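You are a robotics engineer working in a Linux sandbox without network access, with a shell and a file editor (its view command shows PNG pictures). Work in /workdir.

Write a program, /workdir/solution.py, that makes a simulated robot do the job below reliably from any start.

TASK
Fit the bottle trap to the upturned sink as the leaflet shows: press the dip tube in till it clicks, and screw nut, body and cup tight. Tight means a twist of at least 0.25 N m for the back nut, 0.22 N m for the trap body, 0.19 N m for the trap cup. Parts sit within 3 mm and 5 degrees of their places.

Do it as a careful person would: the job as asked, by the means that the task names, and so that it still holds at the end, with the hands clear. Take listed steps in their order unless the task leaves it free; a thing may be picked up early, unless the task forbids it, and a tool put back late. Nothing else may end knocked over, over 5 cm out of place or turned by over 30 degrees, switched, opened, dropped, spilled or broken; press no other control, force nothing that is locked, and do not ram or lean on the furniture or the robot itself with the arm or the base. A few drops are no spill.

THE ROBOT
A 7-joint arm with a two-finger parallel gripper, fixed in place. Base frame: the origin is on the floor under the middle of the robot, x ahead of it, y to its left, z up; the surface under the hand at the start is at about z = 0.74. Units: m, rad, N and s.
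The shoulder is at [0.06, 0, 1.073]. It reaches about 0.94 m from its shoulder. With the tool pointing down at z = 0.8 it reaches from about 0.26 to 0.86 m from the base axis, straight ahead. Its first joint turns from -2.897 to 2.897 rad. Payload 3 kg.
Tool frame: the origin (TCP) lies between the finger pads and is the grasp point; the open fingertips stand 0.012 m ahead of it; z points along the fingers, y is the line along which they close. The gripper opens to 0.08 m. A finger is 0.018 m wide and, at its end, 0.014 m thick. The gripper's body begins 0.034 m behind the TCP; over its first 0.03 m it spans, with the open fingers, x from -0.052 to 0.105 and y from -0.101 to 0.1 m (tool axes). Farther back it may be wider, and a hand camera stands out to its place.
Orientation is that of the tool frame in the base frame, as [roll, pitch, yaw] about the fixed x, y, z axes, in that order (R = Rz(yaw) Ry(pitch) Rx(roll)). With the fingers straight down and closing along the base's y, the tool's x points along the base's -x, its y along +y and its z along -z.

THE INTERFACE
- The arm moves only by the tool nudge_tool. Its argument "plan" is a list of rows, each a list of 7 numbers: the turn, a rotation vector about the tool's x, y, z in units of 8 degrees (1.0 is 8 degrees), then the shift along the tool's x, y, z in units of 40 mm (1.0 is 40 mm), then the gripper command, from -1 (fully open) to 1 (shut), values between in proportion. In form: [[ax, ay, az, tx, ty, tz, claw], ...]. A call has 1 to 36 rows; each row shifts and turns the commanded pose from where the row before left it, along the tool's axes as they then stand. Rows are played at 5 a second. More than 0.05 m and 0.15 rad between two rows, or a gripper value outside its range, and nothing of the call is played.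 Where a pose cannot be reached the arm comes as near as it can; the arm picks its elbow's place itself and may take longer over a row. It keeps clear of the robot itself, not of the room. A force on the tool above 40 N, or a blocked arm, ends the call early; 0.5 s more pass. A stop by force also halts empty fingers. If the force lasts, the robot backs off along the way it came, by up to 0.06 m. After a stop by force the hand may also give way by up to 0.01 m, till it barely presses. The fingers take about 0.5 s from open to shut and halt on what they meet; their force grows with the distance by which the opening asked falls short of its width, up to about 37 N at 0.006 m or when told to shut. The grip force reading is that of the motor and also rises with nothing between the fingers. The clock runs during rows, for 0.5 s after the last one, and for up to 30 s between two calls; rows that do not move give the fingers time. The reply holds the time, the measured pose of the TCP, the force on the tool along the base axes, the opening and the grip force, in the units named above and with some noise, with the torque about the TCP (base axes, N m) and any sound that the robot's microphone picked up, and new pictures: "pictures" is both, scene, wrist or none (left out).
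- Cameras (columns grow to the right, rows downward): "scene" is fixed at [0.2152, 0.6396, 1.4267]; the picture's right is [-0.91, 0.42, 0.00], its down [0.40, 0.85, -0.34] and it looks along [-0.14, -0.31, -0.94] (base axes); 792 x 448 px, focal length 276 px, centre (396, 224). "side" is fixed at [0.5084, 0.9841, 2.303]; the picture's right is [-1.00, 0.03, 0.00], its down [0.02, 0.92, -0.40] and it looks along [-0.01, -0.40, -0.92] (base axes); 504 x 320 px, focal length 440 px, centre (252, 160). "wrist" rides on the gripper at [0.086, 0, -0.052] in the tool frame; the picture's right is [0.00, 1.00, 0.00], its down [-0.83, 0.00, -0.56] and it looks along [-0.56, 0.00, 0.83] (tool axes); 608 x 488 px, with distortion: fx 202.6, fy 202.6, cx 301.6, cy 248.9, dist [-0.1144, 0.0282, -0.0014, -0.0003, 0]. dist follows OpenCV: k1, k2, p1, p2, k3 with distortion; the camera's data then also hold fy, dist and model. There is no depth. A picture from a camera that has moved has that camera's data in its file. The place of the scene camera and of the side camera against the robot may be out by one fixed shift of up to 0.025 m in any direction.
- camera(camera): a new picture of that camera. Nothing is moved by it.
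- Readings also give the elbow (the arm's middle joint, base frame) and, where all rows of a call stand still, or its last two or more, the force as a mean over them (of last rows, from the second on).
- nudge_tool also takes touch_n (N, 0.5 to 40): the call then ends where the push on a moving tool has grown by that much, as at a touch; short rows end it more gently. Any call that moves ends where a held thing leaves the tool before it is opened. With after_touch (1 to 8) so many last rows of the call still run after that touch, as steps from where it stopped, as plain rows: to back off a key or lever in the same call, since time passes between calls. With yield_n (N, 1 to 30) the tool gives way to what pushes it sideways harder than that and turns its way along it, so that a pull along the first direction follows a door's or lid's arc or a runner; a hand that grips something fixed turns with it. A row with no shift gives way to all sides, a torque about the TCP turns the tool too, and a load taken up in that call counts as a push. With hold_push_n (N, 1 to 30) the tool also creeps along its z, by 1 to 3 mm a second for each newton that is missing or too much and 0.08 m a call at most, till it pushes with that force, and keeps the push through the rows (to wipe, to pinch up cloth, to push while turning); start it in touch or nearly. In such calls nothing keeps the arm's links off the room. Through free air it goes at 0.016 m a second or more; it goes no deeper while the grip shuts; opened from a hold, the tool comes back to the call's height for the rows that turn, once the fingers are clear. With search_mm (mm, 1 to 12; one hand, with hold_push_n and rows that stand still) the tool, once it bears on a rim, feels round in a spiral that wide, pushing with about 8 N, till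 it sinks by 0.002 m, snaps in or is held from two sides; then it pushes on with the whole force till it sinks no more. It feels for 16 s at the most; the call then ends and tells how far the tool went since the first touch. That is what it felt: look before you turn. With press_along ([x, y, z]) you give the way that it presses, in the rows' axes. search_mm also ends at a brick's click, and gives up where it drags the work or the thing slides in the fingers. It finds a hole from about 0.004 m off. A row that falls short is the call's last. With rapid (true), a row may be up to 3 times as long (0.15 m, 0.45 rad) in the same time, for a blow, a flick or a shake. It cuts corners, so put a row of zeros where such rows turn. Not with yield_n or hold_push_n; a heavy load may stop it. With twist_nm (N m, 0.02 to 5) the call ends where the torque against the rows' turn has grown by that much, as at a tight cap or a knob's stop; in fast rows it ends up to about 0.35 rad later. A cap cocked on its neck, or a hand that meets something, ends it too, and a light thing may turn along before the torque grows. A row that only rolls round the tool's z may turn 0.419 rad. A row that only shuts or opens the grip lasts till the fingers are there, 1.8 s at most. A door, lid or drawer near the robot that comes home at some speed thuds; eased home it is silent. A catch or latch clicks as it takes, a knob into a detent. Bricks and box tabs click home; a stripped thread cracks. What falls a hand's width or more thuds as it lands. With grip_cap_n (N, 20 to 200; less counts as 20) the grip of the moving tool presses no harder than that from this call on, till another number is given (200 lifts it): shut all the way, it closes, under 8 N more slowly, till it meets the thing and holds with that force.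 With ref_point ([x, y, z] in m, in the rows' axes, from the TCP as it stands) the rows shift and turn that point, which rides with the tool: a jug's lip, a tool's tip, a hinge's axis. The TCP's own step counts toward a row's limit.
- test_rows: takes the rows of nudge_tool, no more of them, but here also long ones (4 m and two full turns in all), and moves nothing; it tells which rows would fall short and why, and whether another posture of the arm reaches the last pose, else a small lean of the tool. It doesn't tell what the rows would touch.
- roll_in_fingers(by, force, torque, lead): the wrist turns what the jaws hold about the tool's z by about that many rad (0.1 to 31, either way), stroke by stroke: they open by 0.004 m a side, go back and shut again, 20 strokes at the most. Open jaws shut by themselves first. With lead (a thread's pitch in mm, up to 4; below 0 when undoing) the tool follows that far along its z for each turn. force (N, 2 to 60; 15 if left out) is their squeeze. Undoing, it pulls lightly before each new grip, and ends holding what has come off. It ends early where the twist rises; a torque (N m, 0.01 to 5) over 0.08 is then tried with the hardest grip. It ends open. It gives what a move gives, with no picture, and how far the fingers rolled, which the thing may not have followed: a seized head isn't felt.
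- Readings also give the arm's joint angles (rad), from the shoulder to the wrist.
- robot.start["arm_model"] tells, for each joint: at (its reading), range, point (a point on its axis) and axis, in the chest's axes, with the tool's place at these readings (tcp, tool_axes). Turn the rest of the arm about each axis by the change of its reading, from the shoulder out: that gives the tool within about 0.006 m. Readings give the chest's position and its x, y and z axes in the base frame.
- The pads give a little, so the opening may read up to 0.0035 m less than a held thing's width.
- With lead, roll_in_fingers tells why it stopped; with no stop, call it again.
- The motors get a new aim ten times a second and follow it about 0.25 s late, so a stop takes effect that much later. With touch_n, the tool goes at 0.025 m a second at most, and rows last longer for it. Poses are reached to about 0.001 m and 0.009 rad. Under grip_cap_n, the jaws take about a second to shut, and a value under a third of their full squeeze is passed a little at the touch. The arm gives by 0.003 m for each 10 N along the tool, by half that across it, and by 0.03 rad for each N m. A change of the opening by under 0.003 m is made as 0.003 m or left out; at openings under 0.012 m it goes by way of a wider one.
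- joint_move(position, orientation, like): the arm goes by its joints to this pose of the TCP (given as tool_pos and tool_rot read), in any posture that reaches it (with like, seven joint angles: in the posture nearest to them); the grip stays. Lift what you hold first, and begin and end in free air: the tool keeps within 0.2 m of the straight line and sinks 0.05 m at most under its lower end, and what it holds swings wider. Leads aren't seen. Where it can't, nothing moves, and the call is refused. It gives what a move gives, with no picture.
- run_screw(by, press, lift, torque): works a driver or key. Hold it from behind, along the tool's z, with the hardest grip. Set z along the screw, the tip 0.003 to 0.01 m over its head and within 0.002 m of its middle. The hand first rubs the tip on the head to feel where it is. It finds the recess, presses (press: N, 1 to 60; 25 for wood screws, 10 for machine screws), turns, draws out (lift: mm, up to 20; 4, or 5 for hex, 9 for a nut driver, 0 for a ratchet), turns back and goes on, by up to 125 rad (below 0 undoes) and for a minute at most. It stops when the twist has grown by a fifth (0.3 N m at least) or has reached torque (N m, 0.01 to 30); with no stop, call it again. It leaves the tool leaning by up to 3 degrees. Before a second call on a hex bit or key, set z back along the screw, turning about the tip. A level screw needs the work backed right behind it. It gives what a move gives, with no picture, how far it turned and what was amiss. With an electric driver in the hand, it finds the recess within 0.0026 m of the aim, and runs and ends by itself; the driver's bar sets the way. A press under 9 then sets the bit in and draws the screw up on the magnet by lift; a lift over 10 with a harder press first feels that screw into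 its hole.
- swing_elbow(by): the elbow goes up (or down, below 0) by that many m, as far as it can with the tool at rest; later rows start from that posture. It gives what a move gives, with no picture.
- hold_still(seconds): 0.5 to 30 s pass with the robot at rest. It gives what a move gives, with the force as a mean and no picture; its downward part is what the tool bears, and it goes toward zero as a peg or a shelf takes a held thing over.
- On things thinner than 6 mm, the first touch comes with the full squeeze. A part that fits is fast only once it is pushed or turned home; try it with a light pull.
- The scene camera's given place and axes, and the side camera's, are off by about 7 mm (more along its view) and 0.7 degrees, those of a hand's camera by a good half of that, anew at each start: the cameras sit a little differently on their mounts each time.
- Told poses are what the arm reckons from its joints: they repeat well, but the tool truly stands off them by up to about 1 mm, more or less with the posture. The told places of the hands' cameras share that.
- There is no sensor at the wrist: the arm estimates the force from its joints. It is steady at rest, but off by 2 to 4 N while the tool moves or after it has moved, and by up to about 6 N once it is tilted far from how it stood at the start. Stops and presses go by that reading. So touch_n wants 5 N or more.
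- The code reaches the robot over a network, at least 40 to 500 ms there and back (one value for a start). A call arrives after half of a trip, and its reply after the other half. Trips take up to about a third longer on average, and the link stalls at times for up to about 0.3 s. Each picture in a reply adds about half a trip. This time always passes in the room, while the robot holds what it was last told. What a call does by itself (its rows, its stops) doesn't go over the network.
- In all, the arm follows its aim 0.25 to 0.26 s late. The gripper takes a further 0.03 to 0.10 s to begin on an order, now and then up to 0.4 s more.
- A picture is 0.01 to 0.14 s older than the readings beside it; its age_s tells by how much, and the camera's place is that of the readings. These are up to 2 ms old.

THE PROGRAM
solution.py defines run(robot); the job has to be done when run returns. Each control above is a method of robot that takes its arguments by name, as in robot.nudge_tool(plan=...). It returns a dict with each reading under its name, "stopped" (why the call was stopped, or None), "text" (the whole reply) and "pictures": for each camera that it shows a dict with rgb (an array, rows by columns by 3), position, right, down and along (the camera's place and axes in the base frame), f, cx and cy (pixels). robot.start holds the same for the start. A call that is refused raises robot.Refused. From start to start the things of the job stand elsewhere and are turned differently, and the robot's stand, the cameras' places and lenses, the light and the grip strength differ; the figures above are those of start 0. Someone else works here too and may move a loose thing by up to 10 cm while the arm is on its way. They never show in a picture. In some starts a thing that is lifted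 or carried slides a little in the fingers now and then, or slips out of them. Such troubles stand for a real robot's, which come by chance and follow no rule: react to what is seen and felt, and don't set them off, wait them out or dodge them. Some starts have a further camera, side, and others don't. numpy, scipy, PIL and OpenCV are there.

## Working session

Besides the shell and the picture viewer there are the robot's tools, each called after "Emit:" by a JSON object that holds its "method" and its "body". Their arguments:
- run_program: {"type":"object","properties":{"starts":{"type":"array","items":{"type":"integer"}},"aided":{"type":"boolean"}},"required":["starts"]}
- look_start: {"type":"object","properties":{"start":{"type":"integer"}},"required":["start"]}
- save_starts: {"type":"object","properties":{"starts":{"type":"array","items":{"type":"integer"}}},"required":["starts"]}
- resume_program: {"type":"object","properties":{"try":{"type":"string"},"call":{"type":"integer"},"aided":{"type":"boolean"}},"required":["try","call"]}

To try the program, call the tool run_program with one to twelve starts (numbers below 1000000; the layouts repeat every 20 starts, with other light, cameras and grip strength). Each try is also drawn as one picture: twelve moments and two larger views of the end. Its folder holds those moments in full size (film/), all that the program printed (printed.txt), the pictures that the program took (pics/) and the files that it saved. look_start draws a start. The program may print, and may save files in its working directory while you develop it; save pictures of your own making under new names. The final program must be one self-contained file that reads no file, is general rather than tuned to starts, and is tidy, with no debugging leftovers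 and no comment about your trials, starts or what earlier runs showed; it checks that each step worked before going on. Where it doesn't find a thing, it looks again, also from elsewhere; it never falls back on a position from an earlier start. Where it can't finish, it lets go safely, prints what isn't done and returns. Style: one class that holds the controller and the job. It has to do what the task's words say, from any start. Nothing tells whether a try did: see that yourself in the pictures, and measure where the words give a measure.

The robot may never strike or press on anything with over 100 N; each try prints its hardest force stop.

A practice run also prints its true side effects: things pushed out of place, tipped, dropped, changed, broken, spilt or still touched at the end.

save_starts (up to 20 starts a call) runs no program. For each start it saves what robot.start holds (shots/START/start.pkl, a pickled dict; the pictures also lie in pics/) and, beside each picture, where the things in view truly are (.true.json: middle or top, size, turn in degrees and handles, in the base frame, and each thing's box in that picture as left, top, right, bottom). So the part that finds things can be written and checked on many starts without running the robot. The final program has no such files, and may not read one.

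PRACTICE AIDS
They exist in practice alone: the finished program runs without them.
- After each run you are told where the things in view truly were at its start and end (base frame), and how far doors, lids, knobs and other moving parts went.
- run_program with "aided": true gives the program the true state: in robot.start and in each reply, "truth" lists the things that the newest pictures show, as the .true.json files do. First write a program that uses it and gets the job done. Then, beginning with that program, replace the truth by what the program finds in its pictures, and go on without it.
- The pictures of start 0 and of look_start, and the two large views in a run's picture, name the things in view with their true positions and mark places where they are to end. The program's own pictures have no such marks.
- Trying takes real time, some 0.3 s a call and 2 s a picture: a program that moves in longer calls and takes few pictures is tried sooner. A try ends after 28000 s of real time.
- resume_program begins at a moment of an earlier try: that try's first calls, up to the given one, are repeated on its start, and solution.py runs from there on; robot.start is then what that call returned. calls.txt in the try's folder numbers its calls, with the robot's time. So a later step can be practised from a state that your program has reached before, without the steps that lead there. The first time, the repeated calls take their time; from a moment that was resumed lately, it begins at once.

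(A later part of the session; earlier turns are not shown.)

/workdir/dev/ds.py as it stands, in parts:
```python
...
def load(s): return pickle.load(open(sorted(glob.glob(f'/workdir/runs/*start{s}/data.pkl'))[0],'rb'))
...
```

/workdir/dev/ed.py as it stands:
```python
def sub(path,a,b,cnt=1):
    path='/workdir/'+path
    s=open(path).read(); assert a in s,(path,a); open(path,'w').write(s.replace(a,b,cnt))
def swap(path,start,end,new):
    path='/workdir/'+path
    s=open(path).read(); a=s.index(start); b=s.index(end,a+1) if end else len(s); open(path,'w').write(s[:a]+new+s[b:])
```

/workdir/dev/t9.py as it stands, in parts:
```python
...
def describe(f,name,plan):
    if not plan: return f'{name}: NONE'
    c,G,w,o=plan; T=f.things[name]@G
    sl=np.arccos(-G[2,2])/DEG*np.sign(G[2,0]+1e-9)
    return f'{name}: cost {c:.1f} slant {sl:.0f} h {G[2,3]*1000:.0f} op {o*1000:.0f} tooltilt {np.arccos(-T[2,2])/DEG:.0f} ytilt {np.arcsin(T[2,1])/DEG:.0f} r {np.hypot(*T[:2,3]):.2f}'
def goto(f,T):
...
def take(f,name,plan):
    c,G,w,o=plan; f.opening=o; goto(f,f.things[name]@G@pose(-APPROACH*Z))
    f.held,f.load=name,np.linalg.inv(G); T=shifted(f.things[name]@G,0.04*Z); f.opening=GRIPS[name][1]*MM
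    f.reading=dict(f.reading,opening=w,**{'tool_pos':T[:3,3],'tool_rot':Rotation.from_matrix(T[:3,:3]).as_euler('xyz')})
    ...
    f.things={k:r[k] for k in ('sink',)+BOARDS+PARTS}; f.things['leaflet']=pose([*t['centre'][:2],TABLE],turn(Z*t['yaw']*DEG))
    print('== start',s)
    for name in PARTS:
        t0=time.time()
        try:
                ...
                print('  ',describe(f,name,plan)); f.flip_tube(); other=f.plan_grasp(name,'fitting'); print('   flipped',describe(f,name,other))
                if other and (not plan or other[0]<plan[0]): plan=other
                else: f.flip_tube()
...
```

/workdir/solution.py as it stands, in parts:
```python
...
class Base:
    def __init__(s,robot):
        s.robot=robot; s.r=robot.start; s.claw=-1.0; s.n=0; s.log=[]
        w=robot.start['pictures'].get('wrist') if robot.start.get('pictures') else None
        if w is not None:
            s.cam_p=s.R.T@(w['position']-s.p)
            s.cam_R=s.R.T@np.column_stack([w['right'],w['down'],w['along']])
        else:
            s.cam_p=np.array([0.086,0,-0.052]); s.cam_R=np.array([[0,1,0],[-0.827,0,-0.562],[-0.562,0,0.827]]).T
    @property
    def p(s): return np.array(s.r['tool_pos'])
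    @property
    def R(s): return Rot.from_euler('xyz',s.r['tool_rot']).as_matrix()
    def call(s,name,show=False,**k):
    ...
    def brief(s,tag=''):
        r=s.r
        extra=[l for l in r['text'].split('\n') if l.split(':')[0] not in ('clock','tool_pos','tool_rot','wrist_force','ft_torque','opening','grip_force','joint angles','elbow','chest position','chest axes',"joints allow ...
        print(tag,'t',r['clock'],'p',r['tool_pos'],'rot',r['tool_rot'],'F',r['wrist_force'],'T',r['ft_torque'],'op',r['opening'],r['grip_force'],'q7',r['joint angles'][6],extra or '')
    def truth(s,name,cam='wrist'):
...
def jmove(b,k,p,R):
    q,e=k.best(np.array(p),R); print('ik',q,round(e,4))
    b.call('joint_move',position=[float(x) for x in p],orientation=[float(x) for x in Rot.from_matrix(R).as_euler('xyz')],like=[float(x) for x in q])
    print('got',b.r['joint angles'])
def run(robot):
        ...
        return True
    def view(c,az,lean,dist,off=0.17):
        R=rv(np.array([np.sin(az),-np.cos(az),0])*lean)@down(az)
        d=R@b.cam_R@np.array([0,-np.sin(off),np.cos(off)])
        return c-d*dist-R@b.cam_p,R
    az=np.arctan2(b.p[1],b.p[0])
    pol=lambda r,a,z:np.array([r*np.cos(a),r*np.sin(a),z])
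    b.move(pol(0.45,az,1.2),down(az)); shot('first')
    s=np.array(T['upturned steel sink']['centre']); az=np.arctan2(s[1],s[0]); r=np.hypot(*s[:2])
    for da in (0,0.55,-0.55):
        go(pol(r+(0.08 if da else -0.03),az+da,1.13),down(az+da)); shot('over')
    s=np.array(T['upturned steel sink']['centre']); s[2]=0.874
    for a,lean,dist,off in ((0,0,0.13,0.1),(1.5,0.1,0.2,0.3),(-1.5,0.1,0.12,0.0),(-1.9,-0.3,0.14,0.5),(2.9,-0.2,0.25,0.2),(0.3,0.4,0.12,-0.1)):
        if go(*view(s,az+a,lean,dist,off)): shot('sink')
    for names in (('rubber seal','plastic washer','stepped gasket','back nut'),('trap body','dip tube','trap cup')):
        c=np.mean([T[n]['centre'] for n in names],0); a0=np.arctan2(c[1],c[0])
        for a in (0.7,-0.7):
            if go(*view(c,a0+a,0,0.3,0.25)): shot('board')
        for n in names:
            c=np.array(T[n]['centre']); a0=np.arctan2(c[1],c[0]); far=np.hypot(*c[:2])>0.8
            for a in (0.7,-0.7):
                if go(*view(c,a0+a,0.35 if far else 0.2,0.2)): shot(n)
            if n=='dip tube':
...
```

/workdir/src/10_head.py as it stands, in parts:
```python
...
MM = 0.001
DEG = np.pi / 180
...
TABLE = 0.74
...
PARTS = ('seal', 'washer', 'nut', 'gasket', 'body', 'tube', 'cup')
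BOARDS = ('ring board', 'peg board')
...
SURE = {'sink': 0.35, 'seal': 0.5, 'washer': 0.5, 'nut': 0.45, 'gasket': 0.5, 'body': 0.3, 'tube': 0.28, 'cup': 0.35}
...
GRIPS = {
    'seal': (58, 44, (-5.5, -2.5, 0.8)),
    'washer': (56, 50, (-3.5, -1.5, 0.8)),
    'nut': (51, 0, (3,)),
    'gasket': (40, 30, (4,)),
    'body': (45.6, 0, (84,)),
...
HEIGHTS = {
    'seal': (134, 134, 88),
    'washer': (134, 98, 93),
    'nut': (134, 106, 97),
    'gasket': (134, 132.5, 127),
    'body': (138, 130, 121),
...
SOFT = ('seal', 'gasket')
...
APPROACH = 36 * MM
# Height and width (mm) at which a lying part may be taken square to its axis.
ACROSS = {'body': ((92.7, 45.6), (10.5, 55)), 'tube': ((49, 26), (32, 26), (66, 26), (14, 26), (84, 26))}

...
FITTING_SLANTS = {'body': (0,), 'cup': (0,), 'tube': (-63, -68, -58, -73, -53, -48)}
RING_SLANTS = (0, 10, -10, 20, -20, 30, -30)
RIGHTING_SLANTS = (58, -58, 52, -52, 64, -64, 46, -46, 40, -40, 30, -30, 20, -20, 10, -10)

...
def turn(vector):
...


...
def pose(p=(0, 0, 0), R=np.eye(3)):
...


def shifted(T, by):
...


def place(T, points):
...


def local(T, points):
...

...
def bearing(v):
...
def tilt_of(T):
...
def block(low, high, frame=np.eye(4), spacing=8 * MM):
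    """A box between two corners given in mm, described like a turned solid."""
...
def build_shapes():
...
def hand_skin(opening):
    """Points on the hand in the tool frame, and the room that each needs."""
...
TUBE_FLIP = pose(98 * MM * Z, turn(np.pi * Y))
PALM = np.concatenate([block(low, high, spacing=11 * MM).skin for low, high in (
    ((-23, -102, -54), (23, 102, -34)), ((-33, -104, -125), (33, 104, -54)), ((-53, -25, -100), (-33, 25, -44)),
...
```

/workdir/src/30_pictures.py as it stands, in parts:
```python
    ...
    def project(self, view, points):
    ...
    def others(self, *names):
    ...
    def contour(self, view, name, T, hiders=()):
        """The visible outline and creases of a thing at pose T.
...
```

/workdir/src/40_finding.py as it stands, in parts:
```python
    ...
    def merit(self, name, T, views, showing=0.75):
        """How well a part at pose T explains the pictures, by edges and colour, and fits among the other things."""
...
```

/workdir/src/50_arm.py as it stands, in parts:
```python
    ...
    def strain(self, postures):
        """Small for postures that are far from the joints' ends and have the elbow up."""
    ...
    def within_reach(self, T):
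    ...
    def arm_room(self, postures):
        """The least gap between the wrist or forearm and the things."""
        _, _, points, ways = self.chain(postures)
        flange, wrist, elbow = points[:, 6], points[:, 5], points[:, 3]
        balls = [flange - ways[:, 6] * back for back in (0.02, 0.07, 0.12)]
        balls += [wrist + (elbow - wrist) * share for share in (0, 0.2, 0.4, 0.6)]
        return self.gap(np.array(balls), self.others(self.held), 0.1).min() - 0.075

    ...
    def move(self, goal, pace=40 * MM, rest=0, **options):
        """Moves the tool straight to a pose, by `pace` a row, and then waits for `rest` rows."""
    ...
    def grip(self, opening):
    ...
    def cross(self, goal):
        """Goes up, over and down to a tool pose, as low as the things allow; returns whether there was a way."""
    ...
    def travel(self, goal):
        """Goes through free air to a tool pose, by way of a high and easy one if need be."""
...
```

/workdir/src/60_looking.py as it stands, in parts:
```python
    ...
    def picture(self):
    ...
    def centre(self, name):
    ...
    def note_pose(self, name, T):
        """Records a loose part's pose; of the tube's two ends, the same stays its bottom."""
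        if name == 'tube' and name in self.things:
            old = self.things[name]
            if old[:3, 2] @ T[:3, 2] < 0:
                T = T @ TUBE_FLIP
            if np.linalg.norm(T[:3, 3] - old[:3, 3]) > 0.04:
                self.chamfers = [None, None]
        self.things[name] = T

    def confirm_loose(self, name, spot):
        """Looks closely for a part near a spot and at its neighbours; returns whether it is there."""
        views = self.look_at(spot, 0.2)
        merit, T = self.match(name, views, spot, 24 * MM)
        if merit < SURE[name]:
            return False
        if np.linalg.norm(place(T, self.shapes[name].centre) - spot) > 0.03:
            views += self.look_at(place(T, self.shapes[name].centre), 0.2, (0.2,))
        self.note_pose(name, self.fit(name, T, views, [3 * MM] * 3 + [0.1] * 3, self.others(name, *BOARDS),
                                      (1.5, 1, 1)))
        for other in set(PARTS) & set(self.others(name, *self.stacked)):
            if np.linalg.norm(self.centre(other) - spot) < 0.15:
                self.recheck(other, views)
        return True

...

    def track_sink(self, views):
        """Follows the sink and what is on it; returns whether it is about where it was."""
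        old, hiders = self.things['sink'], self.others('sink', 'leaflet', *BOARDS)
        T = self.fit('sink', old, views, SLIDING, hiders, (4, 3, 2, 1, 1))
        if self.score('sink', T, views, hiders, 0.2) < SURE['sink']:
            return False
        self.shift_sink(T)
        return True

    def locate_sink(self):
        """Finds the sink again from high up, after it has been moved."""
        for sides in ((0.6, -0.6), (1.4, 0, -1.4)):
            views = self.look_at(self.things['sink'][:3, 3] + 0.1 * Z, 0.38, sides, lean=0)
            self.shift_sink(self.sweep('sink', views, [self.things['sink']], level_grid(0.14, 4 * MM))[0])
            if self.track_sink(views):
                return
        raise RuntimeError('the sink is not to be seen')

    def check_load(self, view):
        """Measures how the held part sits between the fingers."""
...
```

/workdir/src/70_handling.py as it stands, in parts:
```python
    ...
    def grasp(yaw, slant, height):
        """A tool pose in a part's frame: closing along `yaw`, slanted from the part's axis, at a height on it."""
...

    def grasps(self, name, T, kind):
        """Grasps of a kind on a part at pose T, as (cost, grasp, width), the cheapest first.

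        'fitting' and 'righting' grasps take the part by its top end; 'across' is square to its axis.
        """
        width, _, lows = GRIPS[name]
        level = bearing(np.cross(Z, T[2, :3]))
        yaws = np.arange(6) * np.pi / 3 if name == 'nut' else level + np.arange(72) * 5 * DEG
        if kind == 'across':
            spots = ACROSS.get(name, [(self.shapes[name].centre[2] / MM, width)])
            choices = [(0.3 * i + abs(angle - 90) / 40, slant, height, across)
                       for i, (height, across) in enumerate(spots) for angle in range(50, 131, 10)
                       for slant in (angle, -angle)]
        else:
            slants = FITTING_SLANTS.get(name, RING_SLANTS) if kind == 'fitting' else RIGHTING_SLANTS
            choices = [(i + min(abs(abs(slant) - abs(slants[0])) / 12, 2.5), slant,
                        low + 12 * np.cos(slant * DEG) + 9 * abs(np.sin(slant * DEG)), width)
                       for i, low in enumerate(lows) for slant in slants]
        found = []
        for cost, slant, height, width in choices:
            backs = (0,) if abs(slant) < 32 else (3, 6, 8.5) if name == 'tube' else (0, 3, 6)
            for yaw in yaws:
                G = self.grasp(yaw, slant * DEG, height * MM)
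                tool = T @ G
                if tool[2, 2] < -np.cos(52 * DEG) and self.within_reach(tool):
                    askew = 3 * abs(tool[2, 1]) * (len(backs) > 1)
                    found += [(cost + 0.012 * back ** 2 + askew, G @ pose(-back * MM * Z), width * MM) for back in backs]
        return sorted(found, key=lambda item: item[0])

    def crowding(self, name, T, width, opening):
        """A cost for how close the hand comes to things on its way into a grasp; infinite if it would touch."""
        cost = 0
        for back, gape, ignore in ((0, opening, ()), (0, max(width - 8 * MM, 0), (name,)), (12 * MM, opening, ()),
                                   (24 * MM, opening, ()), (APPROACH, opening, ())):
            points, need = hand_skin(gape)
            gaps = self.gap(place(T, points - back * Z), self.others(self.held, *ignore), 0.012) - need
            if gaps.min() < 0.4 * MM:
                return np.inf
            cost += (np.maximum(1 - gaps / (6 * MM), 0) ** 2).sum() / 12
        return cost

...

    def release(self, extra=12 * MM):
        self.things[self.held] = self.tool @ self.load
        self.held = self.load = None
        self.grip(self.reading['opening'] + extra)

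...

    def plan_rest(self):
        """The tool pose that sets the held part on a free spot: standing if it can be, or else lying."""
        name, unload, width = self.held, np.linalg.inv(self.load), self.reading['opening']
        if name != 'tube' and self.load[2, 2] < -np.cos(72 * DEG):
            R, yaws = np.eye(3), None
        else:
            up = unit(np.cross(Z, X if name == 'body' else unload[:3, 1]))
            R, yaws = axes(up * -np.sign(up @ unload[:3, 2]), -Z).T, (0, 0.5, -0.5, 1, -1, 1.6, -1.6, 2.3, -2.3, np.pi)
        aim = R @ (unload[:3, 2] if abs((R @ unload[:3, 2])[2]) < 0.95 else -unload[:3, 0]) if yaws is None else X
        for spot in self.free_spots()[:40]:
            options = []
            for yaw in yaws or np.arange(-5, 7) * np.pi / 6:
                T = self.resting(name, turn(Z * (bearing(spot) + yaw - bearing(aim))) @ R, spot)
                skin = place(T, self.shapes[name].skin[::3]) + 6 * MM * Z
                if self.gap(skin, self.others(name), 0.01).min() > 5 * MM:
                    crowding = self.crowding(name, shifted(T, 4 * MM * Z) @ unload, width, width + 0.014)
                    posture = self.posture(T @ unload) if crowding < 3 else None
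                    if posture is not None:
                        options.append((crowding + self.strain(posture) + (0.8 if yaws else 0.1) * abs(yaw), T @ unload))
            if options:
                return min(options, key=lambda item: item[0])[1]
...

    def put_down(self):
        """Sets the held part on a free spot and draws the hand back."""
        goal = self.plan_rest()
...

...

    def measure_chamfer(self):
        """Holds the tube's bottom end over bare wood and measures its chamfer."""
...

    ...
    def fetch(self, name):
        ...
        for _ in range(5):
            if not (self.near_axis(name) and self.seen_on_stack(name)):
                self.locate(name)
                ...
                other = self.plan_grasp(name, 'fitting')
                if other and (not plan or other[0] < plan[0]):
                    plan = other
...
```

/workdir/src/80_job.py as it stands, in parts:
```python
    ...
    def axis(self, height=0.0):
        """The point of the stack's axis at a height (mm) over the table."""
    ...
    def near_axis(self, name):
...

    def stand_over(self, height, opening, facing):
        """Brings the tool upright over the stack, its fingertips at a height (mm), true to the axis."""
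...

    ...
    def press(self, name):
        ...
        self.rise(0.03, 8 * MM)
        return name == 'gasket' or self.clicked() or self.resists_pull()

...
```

View /workdir/dev/a.png

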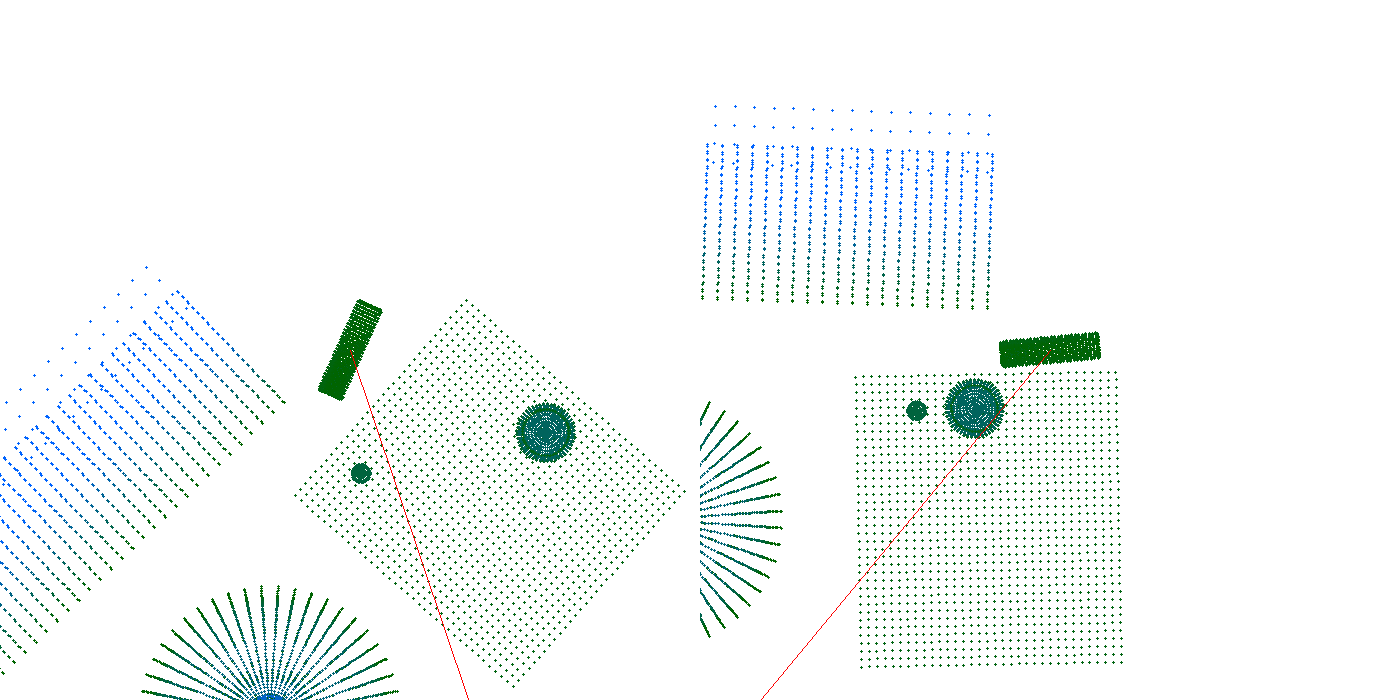

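```bash
cd /workdir; python - <<'EOF'
import sys; sys.path.insert(0,'dev')
from ed import *
swap('src/70_handling.py',"    def grasps(self","    def release(",'''    def grasps(self, name, T, kind):
        """Grasps of a kind on a part at pose T, as (cost, grasp, width, skew), the cheapest first.

        'fitting' and 'righting' grasps take the part by its top end; 'across' is square to its axis.
        A skewed grasp turns the part about the vertical as the fingers close.
        """
        width, _, lows = GRIPS[name]
        level = bearing(np.cross(Z, T[2, :3]))
        yaws = np.arange(6) * np.pi / 3 if name == 'nut' else level + np.arange(90) * 4 * DEG
        if kind == 'across':
            spots = ACROSS.get(name, [(self.shapes[name].centre[2] / MM, width)])
            choices = [(0.25 * i + abs(angle - 90) / 40 + abs(skew) / 12, slant, height, across, skew)
                       for i, (height, across) in enumerate(spots) for angle in range(50, 131, 10)
                       for slant in (angle, -angle) for skew in (SKEWS if name == 'tube' else (0,))]
        else:
            slants = FITTING_SLANTS.get(name, RING_SLANTS) if kind == 'fitting' else RIGHTING_SLANTS
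            choices = [(i + min(abs(abs(slant) - abs(slants[0])) / 12, 2.5), slant,
                        low + 12 * np.cos(slant * DEG) + 9 * abs(np.sin(slant * DEG)), width, 0)
                       for i, low in enumerate(lows) for slant in slants]
        found = []
        for cost, slant, height, width, skew in choices:
            backs = (0,) if abs(slant) < 32 else (3, 6, 8.5) if name == 'tube' else (0, 3, 6)
            for G in (self.grasp(yaw, slant * DEG, height * MM) for yaw in yaws):
                rise = T[2, :3] @ G[:3, :3]
                if rise[2] < -np.cos(52 * DEG) and self.within_reach(self.swivelled(T, G, skew * DEG) @ G):
                    askew = 3 * abs(rise[1]) * (len(backs) > 1)
                    found += [(cost + 0.012 * back ** 2 + askew, G @ pose(-back * MM * Z), width * MM, skew * DEG)
                              for back in backs]
        return sorted(found, key=lambda item: item[0])

    @staticmethod
    def swivelled(T, G, angle):
        """A part's pose T, turned about the vertical through a grasp on it."""
        R, pivot = turn(Z * angle), place(T, G[2, 3] * Z)
        return pose(pivot - R @ pivot, R) @ T

    def crowding(self, name, T, width, opening):
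        """A cost for how close the hand comes to things on its way into a grasp; infinite if it would touch."""
        cost = 0
        for back, gape, ignore in ((0, opening, ()), (0, max(width - 8 * MM * (name in SOFT), 0), (name,)),
                                   (12 * MM, opening, ()), (24 * MM, opening, ()), (APPROACH, opening, ())):
            points, need = hand_skin(round(gape, 4))
            gaps = self.gap(place(T, points - back * Z), self.others(self.held, *ignore), 0.012) - need
            if gaps.min() < 0.3 * MM:
                return np.inf
            cost += (np.maximum(1 - gaps / (6 * MM), 0) ** 2).sum() / 12
        return cost

    def plan_grasp(self, name, kind):
        """The best grasp of a kind on a part where it is, or None."""
        T, best, least = self.things[name], None, np.inf
        for cost, G, width, skew in self.grasps(name, T, kind):
            if cost > least - 0.15:
                break
            turned = self.swivelled(T, G, skew)
            tool, span = turned @ G, width / np.cos(skew) + 18 * MM * abs(np.tan(skew))
            crowding, opening = min((self.crowding(name, tool, width, opening), opening)
                                    for opening in np.minimum([span + 16 * MM, span + 9 * MM], 0.08))
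            if cost + crowding > least - 0.15 or crowding == np.inf:
                continue
            if skew and self.gap(place(turned, self.shapes[name].skin), self.others(name), 0).min() < -2.5 * MM:
                continue
            posture = self.posture(tool)
            if posture is not None and self.posture(tool @ pose(-APPROACH * Z)) is not None:
                total = cost + crowding + self.strain(posture)
                if total < least:
                    best, least = SimpleNamespace(cost=total, grasp=G, width=width, opening=opening, skew=skew), total
        return best

    def pick(self, name, plan):
        """Takes a part by a planned grasp, lifts it clear and sees that it is in the hand."""
        G = plan.grasp
        self.grip(plan.opening)
        self.travel(self.swivelled(self.things[name], G, plan.skew) @ G @ pose(-APPROACH * Z))
        views, hiders = [self.picture()], self.others(name, *BOARDS)
        T = self.fit(name, self.things[name], views, (1.5 * MM, 1.5 * MM, 0.1 * MM, 0.002, 0.002, 0.005), hiders)
        if (self.merit(name, T, views, 0.15) < 0.8 * SURE[name]
                or np.linalg.norm((T - self.things[name])[:3, 3]) > 5 * MM):
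            raise RuntimeError(f'the {name} is not where it was')
        self.things[name], T = T, self.swivelled(T, G, plan.skew)
        goal = T @ G
        if self.move(goal @ pose(-4 * MM * Z), 3 * MM, touch_n=8) or self.move(goal, MM, touch_n=8):
            if local(self.tool, goal[:3, 3])[2] > 2 * MM:
                self.move(goal @ pose(-APPROACH * Z), 10 * MM)
                raise RuntimeError(f'the fingers met something beside the {name}')
            self.move(self.tool @ pose(-0.8 * MM * Z))
        self.grip(GRIPS[name][1] * MM)
        if name not in SOFT and not -6 * MM < self.reading['opening'] - plan.width < 5 * MM + 0.01 * abs(plan.skew):
            self.grip(plan.opening)
            raise RuntimeError(f'the fingers missed the {name}')
        self.held, self.load = name, np.linalg.inv(G)
        self.load[[0, 2], 3] = (np.linalg.inv(self.tool) @ T)[[0, 2], 3]
        self.rise(max(TABLE + (HEIGHTS[name][0] + 20) * MM - T[2, 3], 0.02) if self.near_axis(name) else 0.04, 8 * MM)
        self.check_load(self.picture())

''')
sub('src/70_handling.py',"other[0] < plan[0]","other.cost < plan.cost")
sub('src/10_head.py',"RIGHTING_SLANTS =","SKEWS = (0, 20, -20, 35, -35, 50, -50)\nRIGHTING_SLANTS =")
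sub('src/10_head.py',"((49, 26), (32, 26), (66, 26), (14, 26), (84, 26))","[(height, 26) for height in (49, 36, 62, 23, 75, 10, 88)]")
sub('src/50_arm.py',"return self.gap(np.array(balls), self.others(self.held), 0.1).min() - 0.075","return (self.gap(np.array(balls), self.others(self.held), 0.1).T - ([0.075] + [0.066] * 6)).min()")
sub('dev/t9.py',"    c,G,w,o=plan; T=f.things[name]@G","    c,G,w,o=plan.cost,plan.grasp,plan.width,plan.opening; T=f.swivelled(f.things[name],G,plan.skew)@G")
sub('dev/t9.py',"r {np.hypot(*T[:2,3]):.2f}'","r {np.hypot(*T[:2,3]):.2f} skew {plan.skew/DEG:.0f} back {np.hypot(*G[:2,3])*1000:.0f}'")
sub('dev/t9.py',"    c,G,w,o=plan; f.opening=o;","    c,G,w,o=plan.cost,plan.grasp,plan.width,plan.opening; f.opening=o; keep=f.things[name]; TT=f.swivelled(keep,G,plan.skew);")
sub('dev/t9.py',"goto(f,f.things[name]@G@pose(-APPROACH*Z))","goto(f,TT@G@pose(-APPROACH*Z)); f.things[name]=TT")
sub('dev/t9.py',"other[0]<plan[0]","other.cost<plan.cost")
sub('dev/t9.py',"np.arccos(-T[2,2])","np.arccos(np.clip(-T[2,2],-1,1))")
EOF
(python dev/t9.py 20 21 22 23 24 25 26 27 28 29 > /tmp/a.txt 2>&1 &  python dev/t9.py 30 31 32 33 34 35 36 37 38 39 > /tmp/b.txt 2>&1; wait); cat /tmp/a.txt /tmp/b.txt | grep -E "start|relocate|ERR|NO |unreach|Error" | cut -c1-120
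```

```text
== start 20
   relocate body: cost 0.2 slant -58 h 98 op 62 tooltilt 31 ytilt -0 r 0.75 skew 0 back 0 0.1s
== start 21
   relocate body: cost 0.2 slant 58 h 98 op 62 tooltilt 22 ytilt -0 r 0.85 skew 0 back 0 0.1s
== start 22
   relocate body: cost 0.4 slant -90 h 10 op 71 tooltilt 17 ytilt -0 r 0.63 skew 0 back 3 0.6s
   relocate body: cost 0.9 slant -58 h 98 op 62 tooltilt 32 ytilt -0 r 0.56 skew 0 back 0 2.4s
== start 23
   relocate body: cost 0.4 slant 58 h 98 op 62 tooltilt 23 ytilt 4 r 0.90 skew 0 back 0 0.2s
== start 24
   relocate body: cost 0.3 slant -58 h 98 op 62 tooltilt 31 ytilt 0 r 0.49 skew 0 back 0 0.1s
== start 25
   relocate body: cost 0.7 slant -58 h 98 op 62 tooltilt 32 ytilt 4 r 0.71 skew 0 back 0 0.2s
== start 26
   relocate body: cost 0.1 slant 58 h 98 op 62 tooltilt 31 ytilt 0 r 0.64 skew 0 back 0 0.1s
== start 27
   relocate body: cost 0.5 slant -58 h 98 op 62 tooltilt 32 ytilt -0 r 0.57 skew 0 back 0 0.2s
== start 28
   relocate body: cost 0.2 slant 58 h 98 op 62 tooltilt 21 ytilt 0 r 0.73 skew 0 back 0 0.1s
== start 29
   relocate body: cost 0.2 slant 58 h 98 op 62 tooltilt 19 ytilt 0 r 0.53 skew 0 back 0 0.1s
== start 30
   relocate body: cost 0.4 slant -58 h 98 op 62 tooltilt 33 ytilt -4 r 0.53 skew 0 back 0 0.2s
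== start 31
   relocate body: cost 2.7 slant -64 h 100 op 62 tooltilt 34 ytilt -24 r 0.64 skew 0 back 5 0.9s
== start 32
   relocate body: cost 0.3 slant -58 h 100 op 62 tooltilt 31 ytilt -0 r 0.70 skew 0 back 3 0.1s
   relocate tube: cost 4.8 slant 100 h 22 op 43 tooltilt 13 ytilt -8 r 0.88 skew -20 back 8 12.8s
== start 33
   relocate body: cost 0.1 slant -58 h 98 op 62 tooltilt 31 ytilt -0 r 0.69 skew 0 back 0 0.1s
   relocate cup: cost 0.8 slant 52 h 35 op 70 tooltilt 51 ytilt 1 r 0.86 skew 0 back 0 2.7s
== start 34
   relocate body: cost 0.4 slant -90 h 10 op 71 tooltilt 11 ytilt 0 r 0.64 skew 0 back 0 0.7s
   relocate body: cost 1.0 slant 58 h 98 op 62 tooltilt 32 ytilt 0 r 0.53 skew 0 back 0 2.3s
   relocate tube: NONE 62.7s
== start 35
   relocate body: cost 0.2 slant -58 h 98 op 62 tooltilt 31 ytilt -0 r 0.61 skew 0 back 0 0.1s
== start 36
   relocate body: cost 0.4 slant 90 h 10 op 71 tooltilt 10 ytilt -0 r 0.72 skew 0 back 0 0.7s
   relocate body: cost 1.0 slant -58 h 98 op 62 tooltilt 32 ytilt -0 r 0.50 skew 0 back 0 2.8s
== start 37
   relocate body: cost 0.1 slant -58 h 98 op 62 tooltilt 31 ytilt -0 r 0.59 skew 0 back 0 0.1s
== start 38
   relocate body: cost 0.1 slant -58 h 98 op 62 tooltilt 31 ytilt -0 r 0.51 skew 0 back 0 0.1s
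== start 39
   relocate body: cost 1.2 slant -58 h 100 op 62 tooltilt 27 ytilt 16 r 0.68 skew 0 back 3 0.3s
```

```bash
cd /workdir; python - <<'EOF'
import sys; sys.path.insert(0,'dev')
from ed import *
sub('src/70_handling.py',"if gaps.min() < 0.3 * MM:","if gaps.min() < -0.4 * MM:")
sub('src/10_head.py',"block(low, high, spacing=11 * MM)","block(low, high, spacing=14 * MM)")
sub('src/60_looking.py','''        """Records a loose part's pose; of the tube's two ends, the same stays its bottom."""
''','''        """Records a loose part's pose, not sunk into its support; of the tube's two ends, the same stays its bottom."""
        sunk = -self.gap(place(T, self.shapes[name].skin), set(BOARDS) & set(self.things), 0).min()
        T = shifted(T, Z * np.clip(sunk, 0, 2 * MM))
''')
sub('dev/t9.py',"    print('== start',s)\n","    print('== start',s)\n    for n in PARTS: f.note_pose(n,f.things[n])\n")
EOF
(python dev/t9.py 32 26 > /tmp/a.txt 2>&1 &  python dev/t9.py 34 20 > /tmp/b.txt 2>&1; wait); cat /tmp/a.txt /tmp/b.txt | cut -c1-120
```

```text
== start 32
   seal: cost 1.2 slant 0 h 10 op 74 tooltilt 1 ytilt 1 r 0.67 skew 0 back 0 1.9s
   washer: cost 0.5 slant 0 h 8 op 72 tooltilt 0 ytilt 0 r 0.71 skew 0 back 0 0.5s
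   nut: cost 0.6 slant 0 h 15 op 67 tooltilt 1 ytilt 1 r 0.79 skew 0 back 0 0.1s
   gasket: cost 0.8 slant 0 h 16 op 56 tooltilt 1 ytilt -1 r 0.62 skew 0 back 0 1.0s
   relocate body: cost 0.2 slant -58 h 98 op 62 tooltilt 31 ytilt -0 r 0.70 skew 0 back 0 0.1s
     put body at r 0.66 tilt 0 tooltilt 58
   body: cost 0.1 slant 0 h 96 op 62 tooltilt 0 ytilt 0 r 0.67 skew 0 back 0 0.5s
   tube: NONE
   flipped tube: NONE
   relocate tube: cost 3.4 slant -100 h 48 op 35 tooltilt 19 ytilt 16 r 0.90 skew 0 back 8 6.5s
     put tube at r 0.66 tilt 90 tooltilt 10
   tube: cost 1.2 slant -63 h 91 op 42 tooltilt 27 ytilt -0 r 0.62 skew 0 back 5 7.0s
      q [-0.16  0.54  0.24  2.17 -2.    0.03 -1.36]
     put tube at r 0.63 tilt 90 tooltilt 27
   tube: cost 1.3 slant -63 h 91 op 42 tooltilt 27 ytilt -0 r 0.58 skew 0 back 5 7.5s
      q [-0.27  0.5   0.35  2.25 -2.17  0.08 -1.2 ]
   cup: cost 0.0 slant 0 h 33 op 70 tooltilt 1 ytilt 0 r 0.78 skew 0 back 0 0.0s
== start 26
   seal: cost 1.2 slant 0 h 10 op 74 tooltilt 2 ytilt 2 r 0.71 skew 0 back 0 1.5s
   washer: cost 0.5 slant 0 h 8 op 72 tooltilt 1 ytilt -0 r 0.75 skew 0 back 0 0.5s
   nut: cost 1.3 slant -10 h 16 op 67 tooltilt 9 ytilt 0 r 0.81 skew 0 back 0 0.2s
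   gasket: cost 0.6 slant 0 h 16 op 56 tooltilt 1 ytilt -1 r 0.72 skew 0 back 0 1.1s
   relocate body: cost 0.1 slant 58 h 98 op 62 tooltilt 31 ytilt 0 r 0.64 skew 0 back 0 0.1s
     put body at r 0.67 tilt 0 tooltilt 58
   body: cost 0.3 slant 0 h 96 op 62 tooltilt 0 ytilt -0 r 0.65 skew 0 back 0 1.1s
   tube: NONE
   flipped tube: cost 1.7 slant -63 h 91 op 42 tooltilt 27 ytilt -0 r 0.89 skew 0 back 5
   tube: cost 1.7 slant -63 h 91 op 42 tooltilt 27 ytilt -0 r 0.89 skew 0 back 5 0.5s
     put tube at r 0.67 tilt 90 tooltilt 27
   tube: cost 0.9 slant -63 h 91 op 42 tooltilt 27 ytilt -0 r 0.65 skew 0 back 5 0.9s
   cup: cost 0.0 slant 0 h 33 op 70 tooltilt 1 ytilt 0 r 0.78 skew 0 back 0 0.0s
== start 34
   seal: cost 1.2 slant 0 h 10 op 74 tooltilt 2 ytilt 2 r 0.52 skew 0 back 0 1.9s
   washer: cost 0.4 slant 0 h 8 op 72 tooltilt 1 ytilt -1 r 0.56 skew 0 back 0 0.7s
   nut: cost 0.7 slant 0 h 15 op 67 tooltilt 1 ytilt 1 r 0.65 skew 0 back 0 0.1s
   gasket: cost 0.9 slant 0 h 16 op 56 tooltilt 1 ytilt -0 r 0.47 skew 0 back 0 2.2s
   relocate body: cost 0.4 slant -90 h 10 op 71 tooltilt 11 ytilt 0 r 0.64 skew 0 back 0 0.7s
     put body at r 0.58 tilt 90 tooltilt 3
   relocate body: cost 1.0 slant 58 h 98 op 62 tooltilt 32 ytilt 0 r 0.53 skew 0 back 0 2.3s
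      q [-0.15  0.4  -0.5   2.39  2.57  0.19 -2.39]
     put body at r 0.56 tilt 0 tooltilt 58
   body: cost 0.2 slant 0 h 96 op 62 tooltilt 0 ytilt 0 r 0.58 skew 0 back 0 3.2s
   tube: NONE
   flipped tube: NONE
   relocate tube: cost 2.9 slant 90 h 49 op 35 tooltilt 8 ytilt 8 r 0.82 skew 0 back 8 8.0s
     put tube at r 0.65 tilt 90 tooltilt 0
   tube: cost 1.2 slant -63 h 91 op 42 tooltilt 27 ytilt 0 r 0.61 skew 0 back 5 8.5s
      q [-1.36  0.58  0.26  2.13 -1.93 -0.01 -1.54]
     put tube at r 0.62 tilt 90 tooltilt 27
   tube: cost 1.3 slant -63 h 91 op 42 tooltilt 27 ytilt -0 r 0.57 skew 0 back 5 9.0s
      q [-1.53  0.54  0.41  2.22 -2.13  0.05 -1.39]
   cup: cost 0.0 slant 0 h 33 op 70 tooltilt 0 ytilt 0 r 0.72 skew 0 back 0 0.0s
== start 20
   seal: cost 1.3 slant 0 h 10 op 74 tooltilt 2 ytilt 2 r 0.66 skew 0 back 0 1.6s
   washer: cost 0.4 slant 0 h 8 op 72 tooltilt 1 ytilt 0 r 0.69 skew 0 back 0 0.5s
   nut: cost 1.9 slant -20 h 17 op 67 tooltilt 7 ytilt -7 r 0.81 skew 0 back 0 0.1s
   gasket: cost 0.8 slant 0 h 16 op 56 tooltilt 1 ytilt -1 r 0.59 skew 0 back 0 1.3s
   relocate body: cost 0.2 slant -58 h 98 op 62 tooltilt 31 ytilt -0 r 0.75 skew 0 back 0 0.1s
     put body at r 0.65 tilt 0 tooltilt 58
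   body: cost 0.1 slant 0 h 96 op 62 tooltilt 0 ytilt 0 r 0.66 skew 0 back 0 0.5s
   tube: NONE
   flipped tube: cost 0.7 slant -63 h 90 op 42 tooltilt 16 ytilt 4 r 0.88 skew 0 back 3
   tube: cost 0.7 slant -63 h 90 op 42 tooltilt 16 ytilt 4 r 0.88 skew 0 back 3 0.1s
     put tube at r 0.66 tilt 90 tooltilt 27
   tube: cost 1.2 slant -63 h 91 op 42 tooltilt 27 ytilt -0 r 0.62 skew 0 back 5 0.5s
      q [-0.26  0.54  0.25  2.16 -2.    0.03 -1.37]
   cup: cost 0.0 slant 0 h 33 op 70 tooltilt 1 ytilt 0 r 0.81 skew 0 back 0 0.0s
```

```bash
cd /workdir; cat > dev/harness.py <<'EOF'


# ---------------------------------------------------------------- development harness
import pickle, time, traceback, os, sys
np.set_printoptions(precision=1, suppress=True, linewidth=220)
RESUME = None
STOP_AFTER = None
NAMES={'sink':'upturned steel sink','seal':'rubber seal','washer':'plastic washer','nut':'back nut','gasket':'stepped gasket','body':'trap body','tube':'dip tube','cup':'trap cup','leaflet':'leaflet'}
LOG = open('log.txt', 'w', buffering=1)
class Done(BaseException): pass
class Spy(TrapFitter):
    ncall = 0; depth = 0; truth = {}; nimg = 0; last_views = (); npic = 0
    def log(self, *a): print(f'[{self.ncall} {self.reading["clock"]:.0f}s]', '  ' * self.depth, *a, file=LOG)
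    def call(self, control, **k):
        try:
            return super().call(control, **k)
        except self.robot.Refused as e:
            self.log('REFUSED', control, e); raise
        finally:
            self.ncall += 1; r = self.reading
            if r.get('truth') and k.get('pictures'): self.truth = {t['name']: t for t in r['truth']}
            opts = {a: b for a, b in k.items() if a not in ('plan', 'position', 'orientation', 'like')}
            extra = [l for l in r['text'].split('\n') if l.split(':')[0] not in ('clock','tool_pos','tool_rot','wrist_force','ft_torque','opening','grip_force','joint angles','elbow','chest position','chest axes')]
            self.log('.', control[:5], len(k.get('plan', '')), opts or '', 'p', np.array(r['tool_pos']) * 1000, 'F', np.array(r['wrist_force']), 'tz %.2f' % r['ft_torque'][2], 'op %.1f' % (r['opening'] * 1000), 'j7 %.2f' % r['joint angles'][6], ' | '.join(extra)[:260] if not k.get('pictures') else (r['stopped'] or ''), r.get('heard') or '')
    def develop(self, picture):
        v = super().develop(picture); v.rgb = picture['rgb']; self.npic += 1; v.n = self.npic; self.last_views = (list(self.last_views) + [v])[-3:]
        cv2.imwrite(f'v{v.n:03d}.jpg', v.rgb[::-1, ::-1, ::-1], [cv2.IMWRITE_JPEG_QUALITY, 85])
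        return v
    def err(self, name):
        t = self.truth.get(NAMES[name])
        if name not in self.things: return 'unknown'
        s = f'{name} at {self.centre(name) * 1000} tilt {tilt_of(self.things[name]) / DEG:.1f}'
        return s + (f' err {(self.centre(name) - t["centre"]) * 1000} true tilt {t.get("tilt")}' if t else '')
    def draw(self, tag, name, views, shape=None):
        ims = []
        if name not in self.things: return
        for v in views:
            T = self.things[name]; c = np.round(self.project(v, self.centre(name))); half, scale = 110, 2
            im = cv2.getRectSubPix(v.rgb[:, :, ::-1].copy(), (2 * half + 1, 2 * half + 1), (float(c[0]), float(c[1])))
            im = (255 * (cv2.resize(im, None, fx=scale, fy=scale, interpolation=cv2.INTER_CUBIC) / 255.) ** 0.75).astype('uint8')
            for n, sh, col in ((name, shape or name, (0, 255, 0)), ('sink', 'sink', (255, 0, 255))):
                p, t, o, _ = self.contour(v, sh, self.things[n], self.others(n, 'leaflet', *BOARDS))
                for q in (self.project(v, p) - c + half + 0.5) * scale - 0.5: cv2.circle(im, (int(q[0] * 16), int(q[1] * 16)), 12, col, -1, cv2.LINE_AA, 4)
            im = im[::-1, ::-1].copy(); cv2.putText(im, f'{self.ncall} {tag} {name} v{v.n}', (4, 16), 0, 0.55, (0, 255, 255), 1); ims.append(im)
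        for im in ims:
            self.nimg += 1; cv2.imwrite(f'o{self.nimg:03d}_{tag}_{name}.jpg', im, [cv2.IMWRITE_JPEG_QUALITY, 90])
    def save(self, tag):
        keep = {k: v for k, v in vars(self).items() if k not in ('robot', 'shapes', 'reading', 'last_views')}
        pickle.dump(keep, open(f's_{tag}_{self.ncall}.pkl', 'wb'))
def brief(x):
    if isinstance(x, np.ndarray): return str(x[:3, 3] * 1000) if x.shape == (4, 4) else str(x * 1000) if x.shape == (3,) else 'arr'
    if isinstance(x, SimpleNamespace): return f'plan(cost {x.cost:.1f} slant {np.arccos(np.clip(-x.grasp[2,2],-1,1))/DEG:.0f} h {x.grasp[2,3]*1000:.0f} op {x.opening*1000:.0f} skew {x.skew/DEG:.0f})' if hasattr(x, 'cost') else 'view'
    if isinstance(x, (list, tuple)): return '[' + ','.join(brief(y) for y in x[:4]) + ']'
    return f'{x:.3f}' if isinstance(x, float) else str(x)
def spy(method, after=None, quiet=False):
    inner = getattr(TrapFitter, method)
    def outer(self, *a, **k):
        if method == 'install': self.save(a[0])
        if not quiet: self.log('>', method, *map(brief, a))
        self.depth += 1; t0 = time.time(); r = None
        try:
            r = inner(self, *a, **k); return r
        except Exception as e:
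            r = 'RAISED ' + repr(e)
            if not isinstance(e, (RuntimeError, self.robot.Refused)): self.log(traceback.format_exc())
            raise
        finally:
            self.depth -= 1
            try: note = after(self, *a) if after else ''
            except Exception as e: note = repr(e)
            self.log('<', method, *(map(brief, a[:1]) if quiet else ()), '=', brief(r), note or '', '(%.0fs)' % (time.time() - t0))
            if method == 'install' and a[0] == STOP_AFTER: raise Done
    setattr(Spy, method, outer)
def a_survey(f):
    return '\n   '.join([''] + [f.err(n) for n in ('sink',) + PARTS] + [f'mount {(f.mount - f.told_mount)[:3, 3] * 1000}'])
def a_loose(f, name, *a): f.draw('loose', name, f.last_views[-2:]); return f.err(name)
def a_stack(f, name): f.draw('stack', name, f.last_views[-2:]); return f.err(name) + ' ' + f.err('sink')
def a_load(f, view):
    n = f.held; f.draw('load', n, [view], f'held {n}' if f'held {n}' in f.shapes else n)
    return f'{f.err(n)} load {f.load[:3, 3] * 1000} axis {f.load[:3, 2] * 100}'
for m in ('install', 'fetch', 'locate', 'locate_sink', 'pick', 'put_down', 'hover', 'set_on', 'comb', 'press', 'screw', 'regrip', 'tighten', 'let_go', 'measure_chamfer', 'resists_pull', 'inspect', 'stand_over'):
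    if hasattr(TrapFitter, m): spy(m)
spy('survey', a_survey); spy('confirm_loose', a_loose); spy('seen_on_stack', a_stack); spy('check_load', a_load, True)
spy('track_sink', lambda f, v: f.err('sink'), True)
for m in ('plan_grasp', 'lower', 'chamfer', 'match', 'plan_rest'): spy(m, None, True)
def run(robot):
    t0 = time.time()
    if RESUME:
        f = Spy.__new__(Spy); vars(f).update(pickle.load(open(RESUME, 'rb'))); f.robot, f.reading, f.shapes = robot, robot.start, build_shapes()
        f.survey = lambda: None; f.depth = 0; inner = f.install
        f.install = lambda name: None if name in f.done else inner(name)
    else:
        f = Spy(robot)
    try: f.run()
    except Done: pass
    print('calls', f.ncall, 'pics', f.npic, 'clock', f.reading['clock'], 'real %.0f' % (time.time() - t0))
EOF
cat > dev/mk.sh <<'EOF'
# mk.sh [resume-state|-] [stop-after]
cd /workdir; cat src/*.py dev/harness.py > solution.py
[ -n "$1" ] && [ "$1" != - ] && sed -i "s#^RESUME = None#RESUME = '$(realpath $1)'#" solution.py
[ -n "$2" ] && sed -i "s#^STOP_AFTER = None#STOP_AFTER = '$2'#" solution.py
python -c "import solution" && rm -f log.txt
EOF
cat > dev/ov.py <<'EOF'
import sys,glob,cv2,numpy as np
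d=sorted(glob.glob(f'/workdir/runs/{sys.argv[1]}*'))[-1]; pat=sys.argv[2] if len(sys.argv)>2 else 'o*'
fs=sorted(sum((glob.glob(f'{d}/{p}.jpg') for p in pat.split(',')),[])); a=int(sys.argv[3]) if len(sys.argv)>3 else 0; n=int(sys.argv[4]) if len(sys.argv)>4 else 20
print(d,len(fs)); ims=[cv2.imread(f) for f in fs[a:][:n]]; cols=5 if len(ims)>12 else 4 if len(ims)>6 else 3
w=1600//cols if len(ims)>6 else 442; ims=[cv2.resize(i,(w,w*i.shape[0]//i.shape[1]),interpolation=cv2.INTER_AREA) for i in ims]
ims+=[0*ims[0]]*(-len(ims)%cols); cv2.imwrite('/workdir/dev/a.png',np.vstack([np.hstack(ims[i:i+cols]) for i in range(0,len(ims),cols)]))
EOF
sh dev/mk.sh - washer
```

```text
(no output)
```

Emit:
{"method": "run_program", "body": {"starts": [13], "aided": true}}

```text
start 13: the program ran to its end; ended at 438 s after 300 calls; force stops 0; side effects: none; picture: runs/029_start13/film.png
truly, at the start (base frame, m): upturned steel sink middle [0.441, 0.226, 0.807], turned -72.0 degrees; rubber seal middle [0.265, 0.466, 0.762], turned -38.0 degrees; plastic washer middle [0.179, 0.534, 0.762], turned -38.0 degrees; stepped gasket middle [0.155, 0.464, 0.757], turned 29.0 degrees; back nut middle [0.346, 0.503, 0.759], turned 29.0 degrees; trap body middle [0.7, 0.087, 0.777], turned -141.0 degrees; dip tube middle [0.61, 0.051, 0.765], turned -96.0 degrees; trap cup middle [0.855, 0.025, 0.778], turned -68.0 degrees; parts board middle [0.213, 0.488, 0.75], turned -38.0 degrees
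truly, at the end (base frame, m): upturned steel sink middle [0.441, 0.226, 0.807], turned -72.0 degrees; rubber seal middle [0.437, 0.219, 0.867], turned 127.0 degrees; plastic washer middle [0.179, 0.534, 0.762], turned -38.0 degrees; stepped gasket middle [0.155, 0.464, 0.757], turned 29.0 degrees; back nut middle [0.346, 0.503, 0.759], turned 29.0 degrees; trap body middle [0.7, 0.087, 0.777], turned -141.0 degrees; dip tube middle [0.61, 0.051, 0.765], turned -96.0 degrees; trap cup middle [0.855, 0.025, 0.778], turned -68.0 degrees; leaflet middle [0.675, 0.516, 0.873], turned -40.0 degrees; parts board middle [0.704, 0.039, 0.761], turned -45.0 degrees; parts board middle [0.213, 0.488, 0.75], turned -38.0 degrees
seal: the seal is not in the hand
seal: the seal is not in the hand
seal: the seal is not in the hand
seal: the seal is not in the hand
seal: the seal is not in the hand
seal: the seal is not in the hand
Stopped: the seal could not be fitted. Not done: seal, washer, nut, gasket, body, tube, cup.
calls 300 pics 70 clock 437.6 real 320
```

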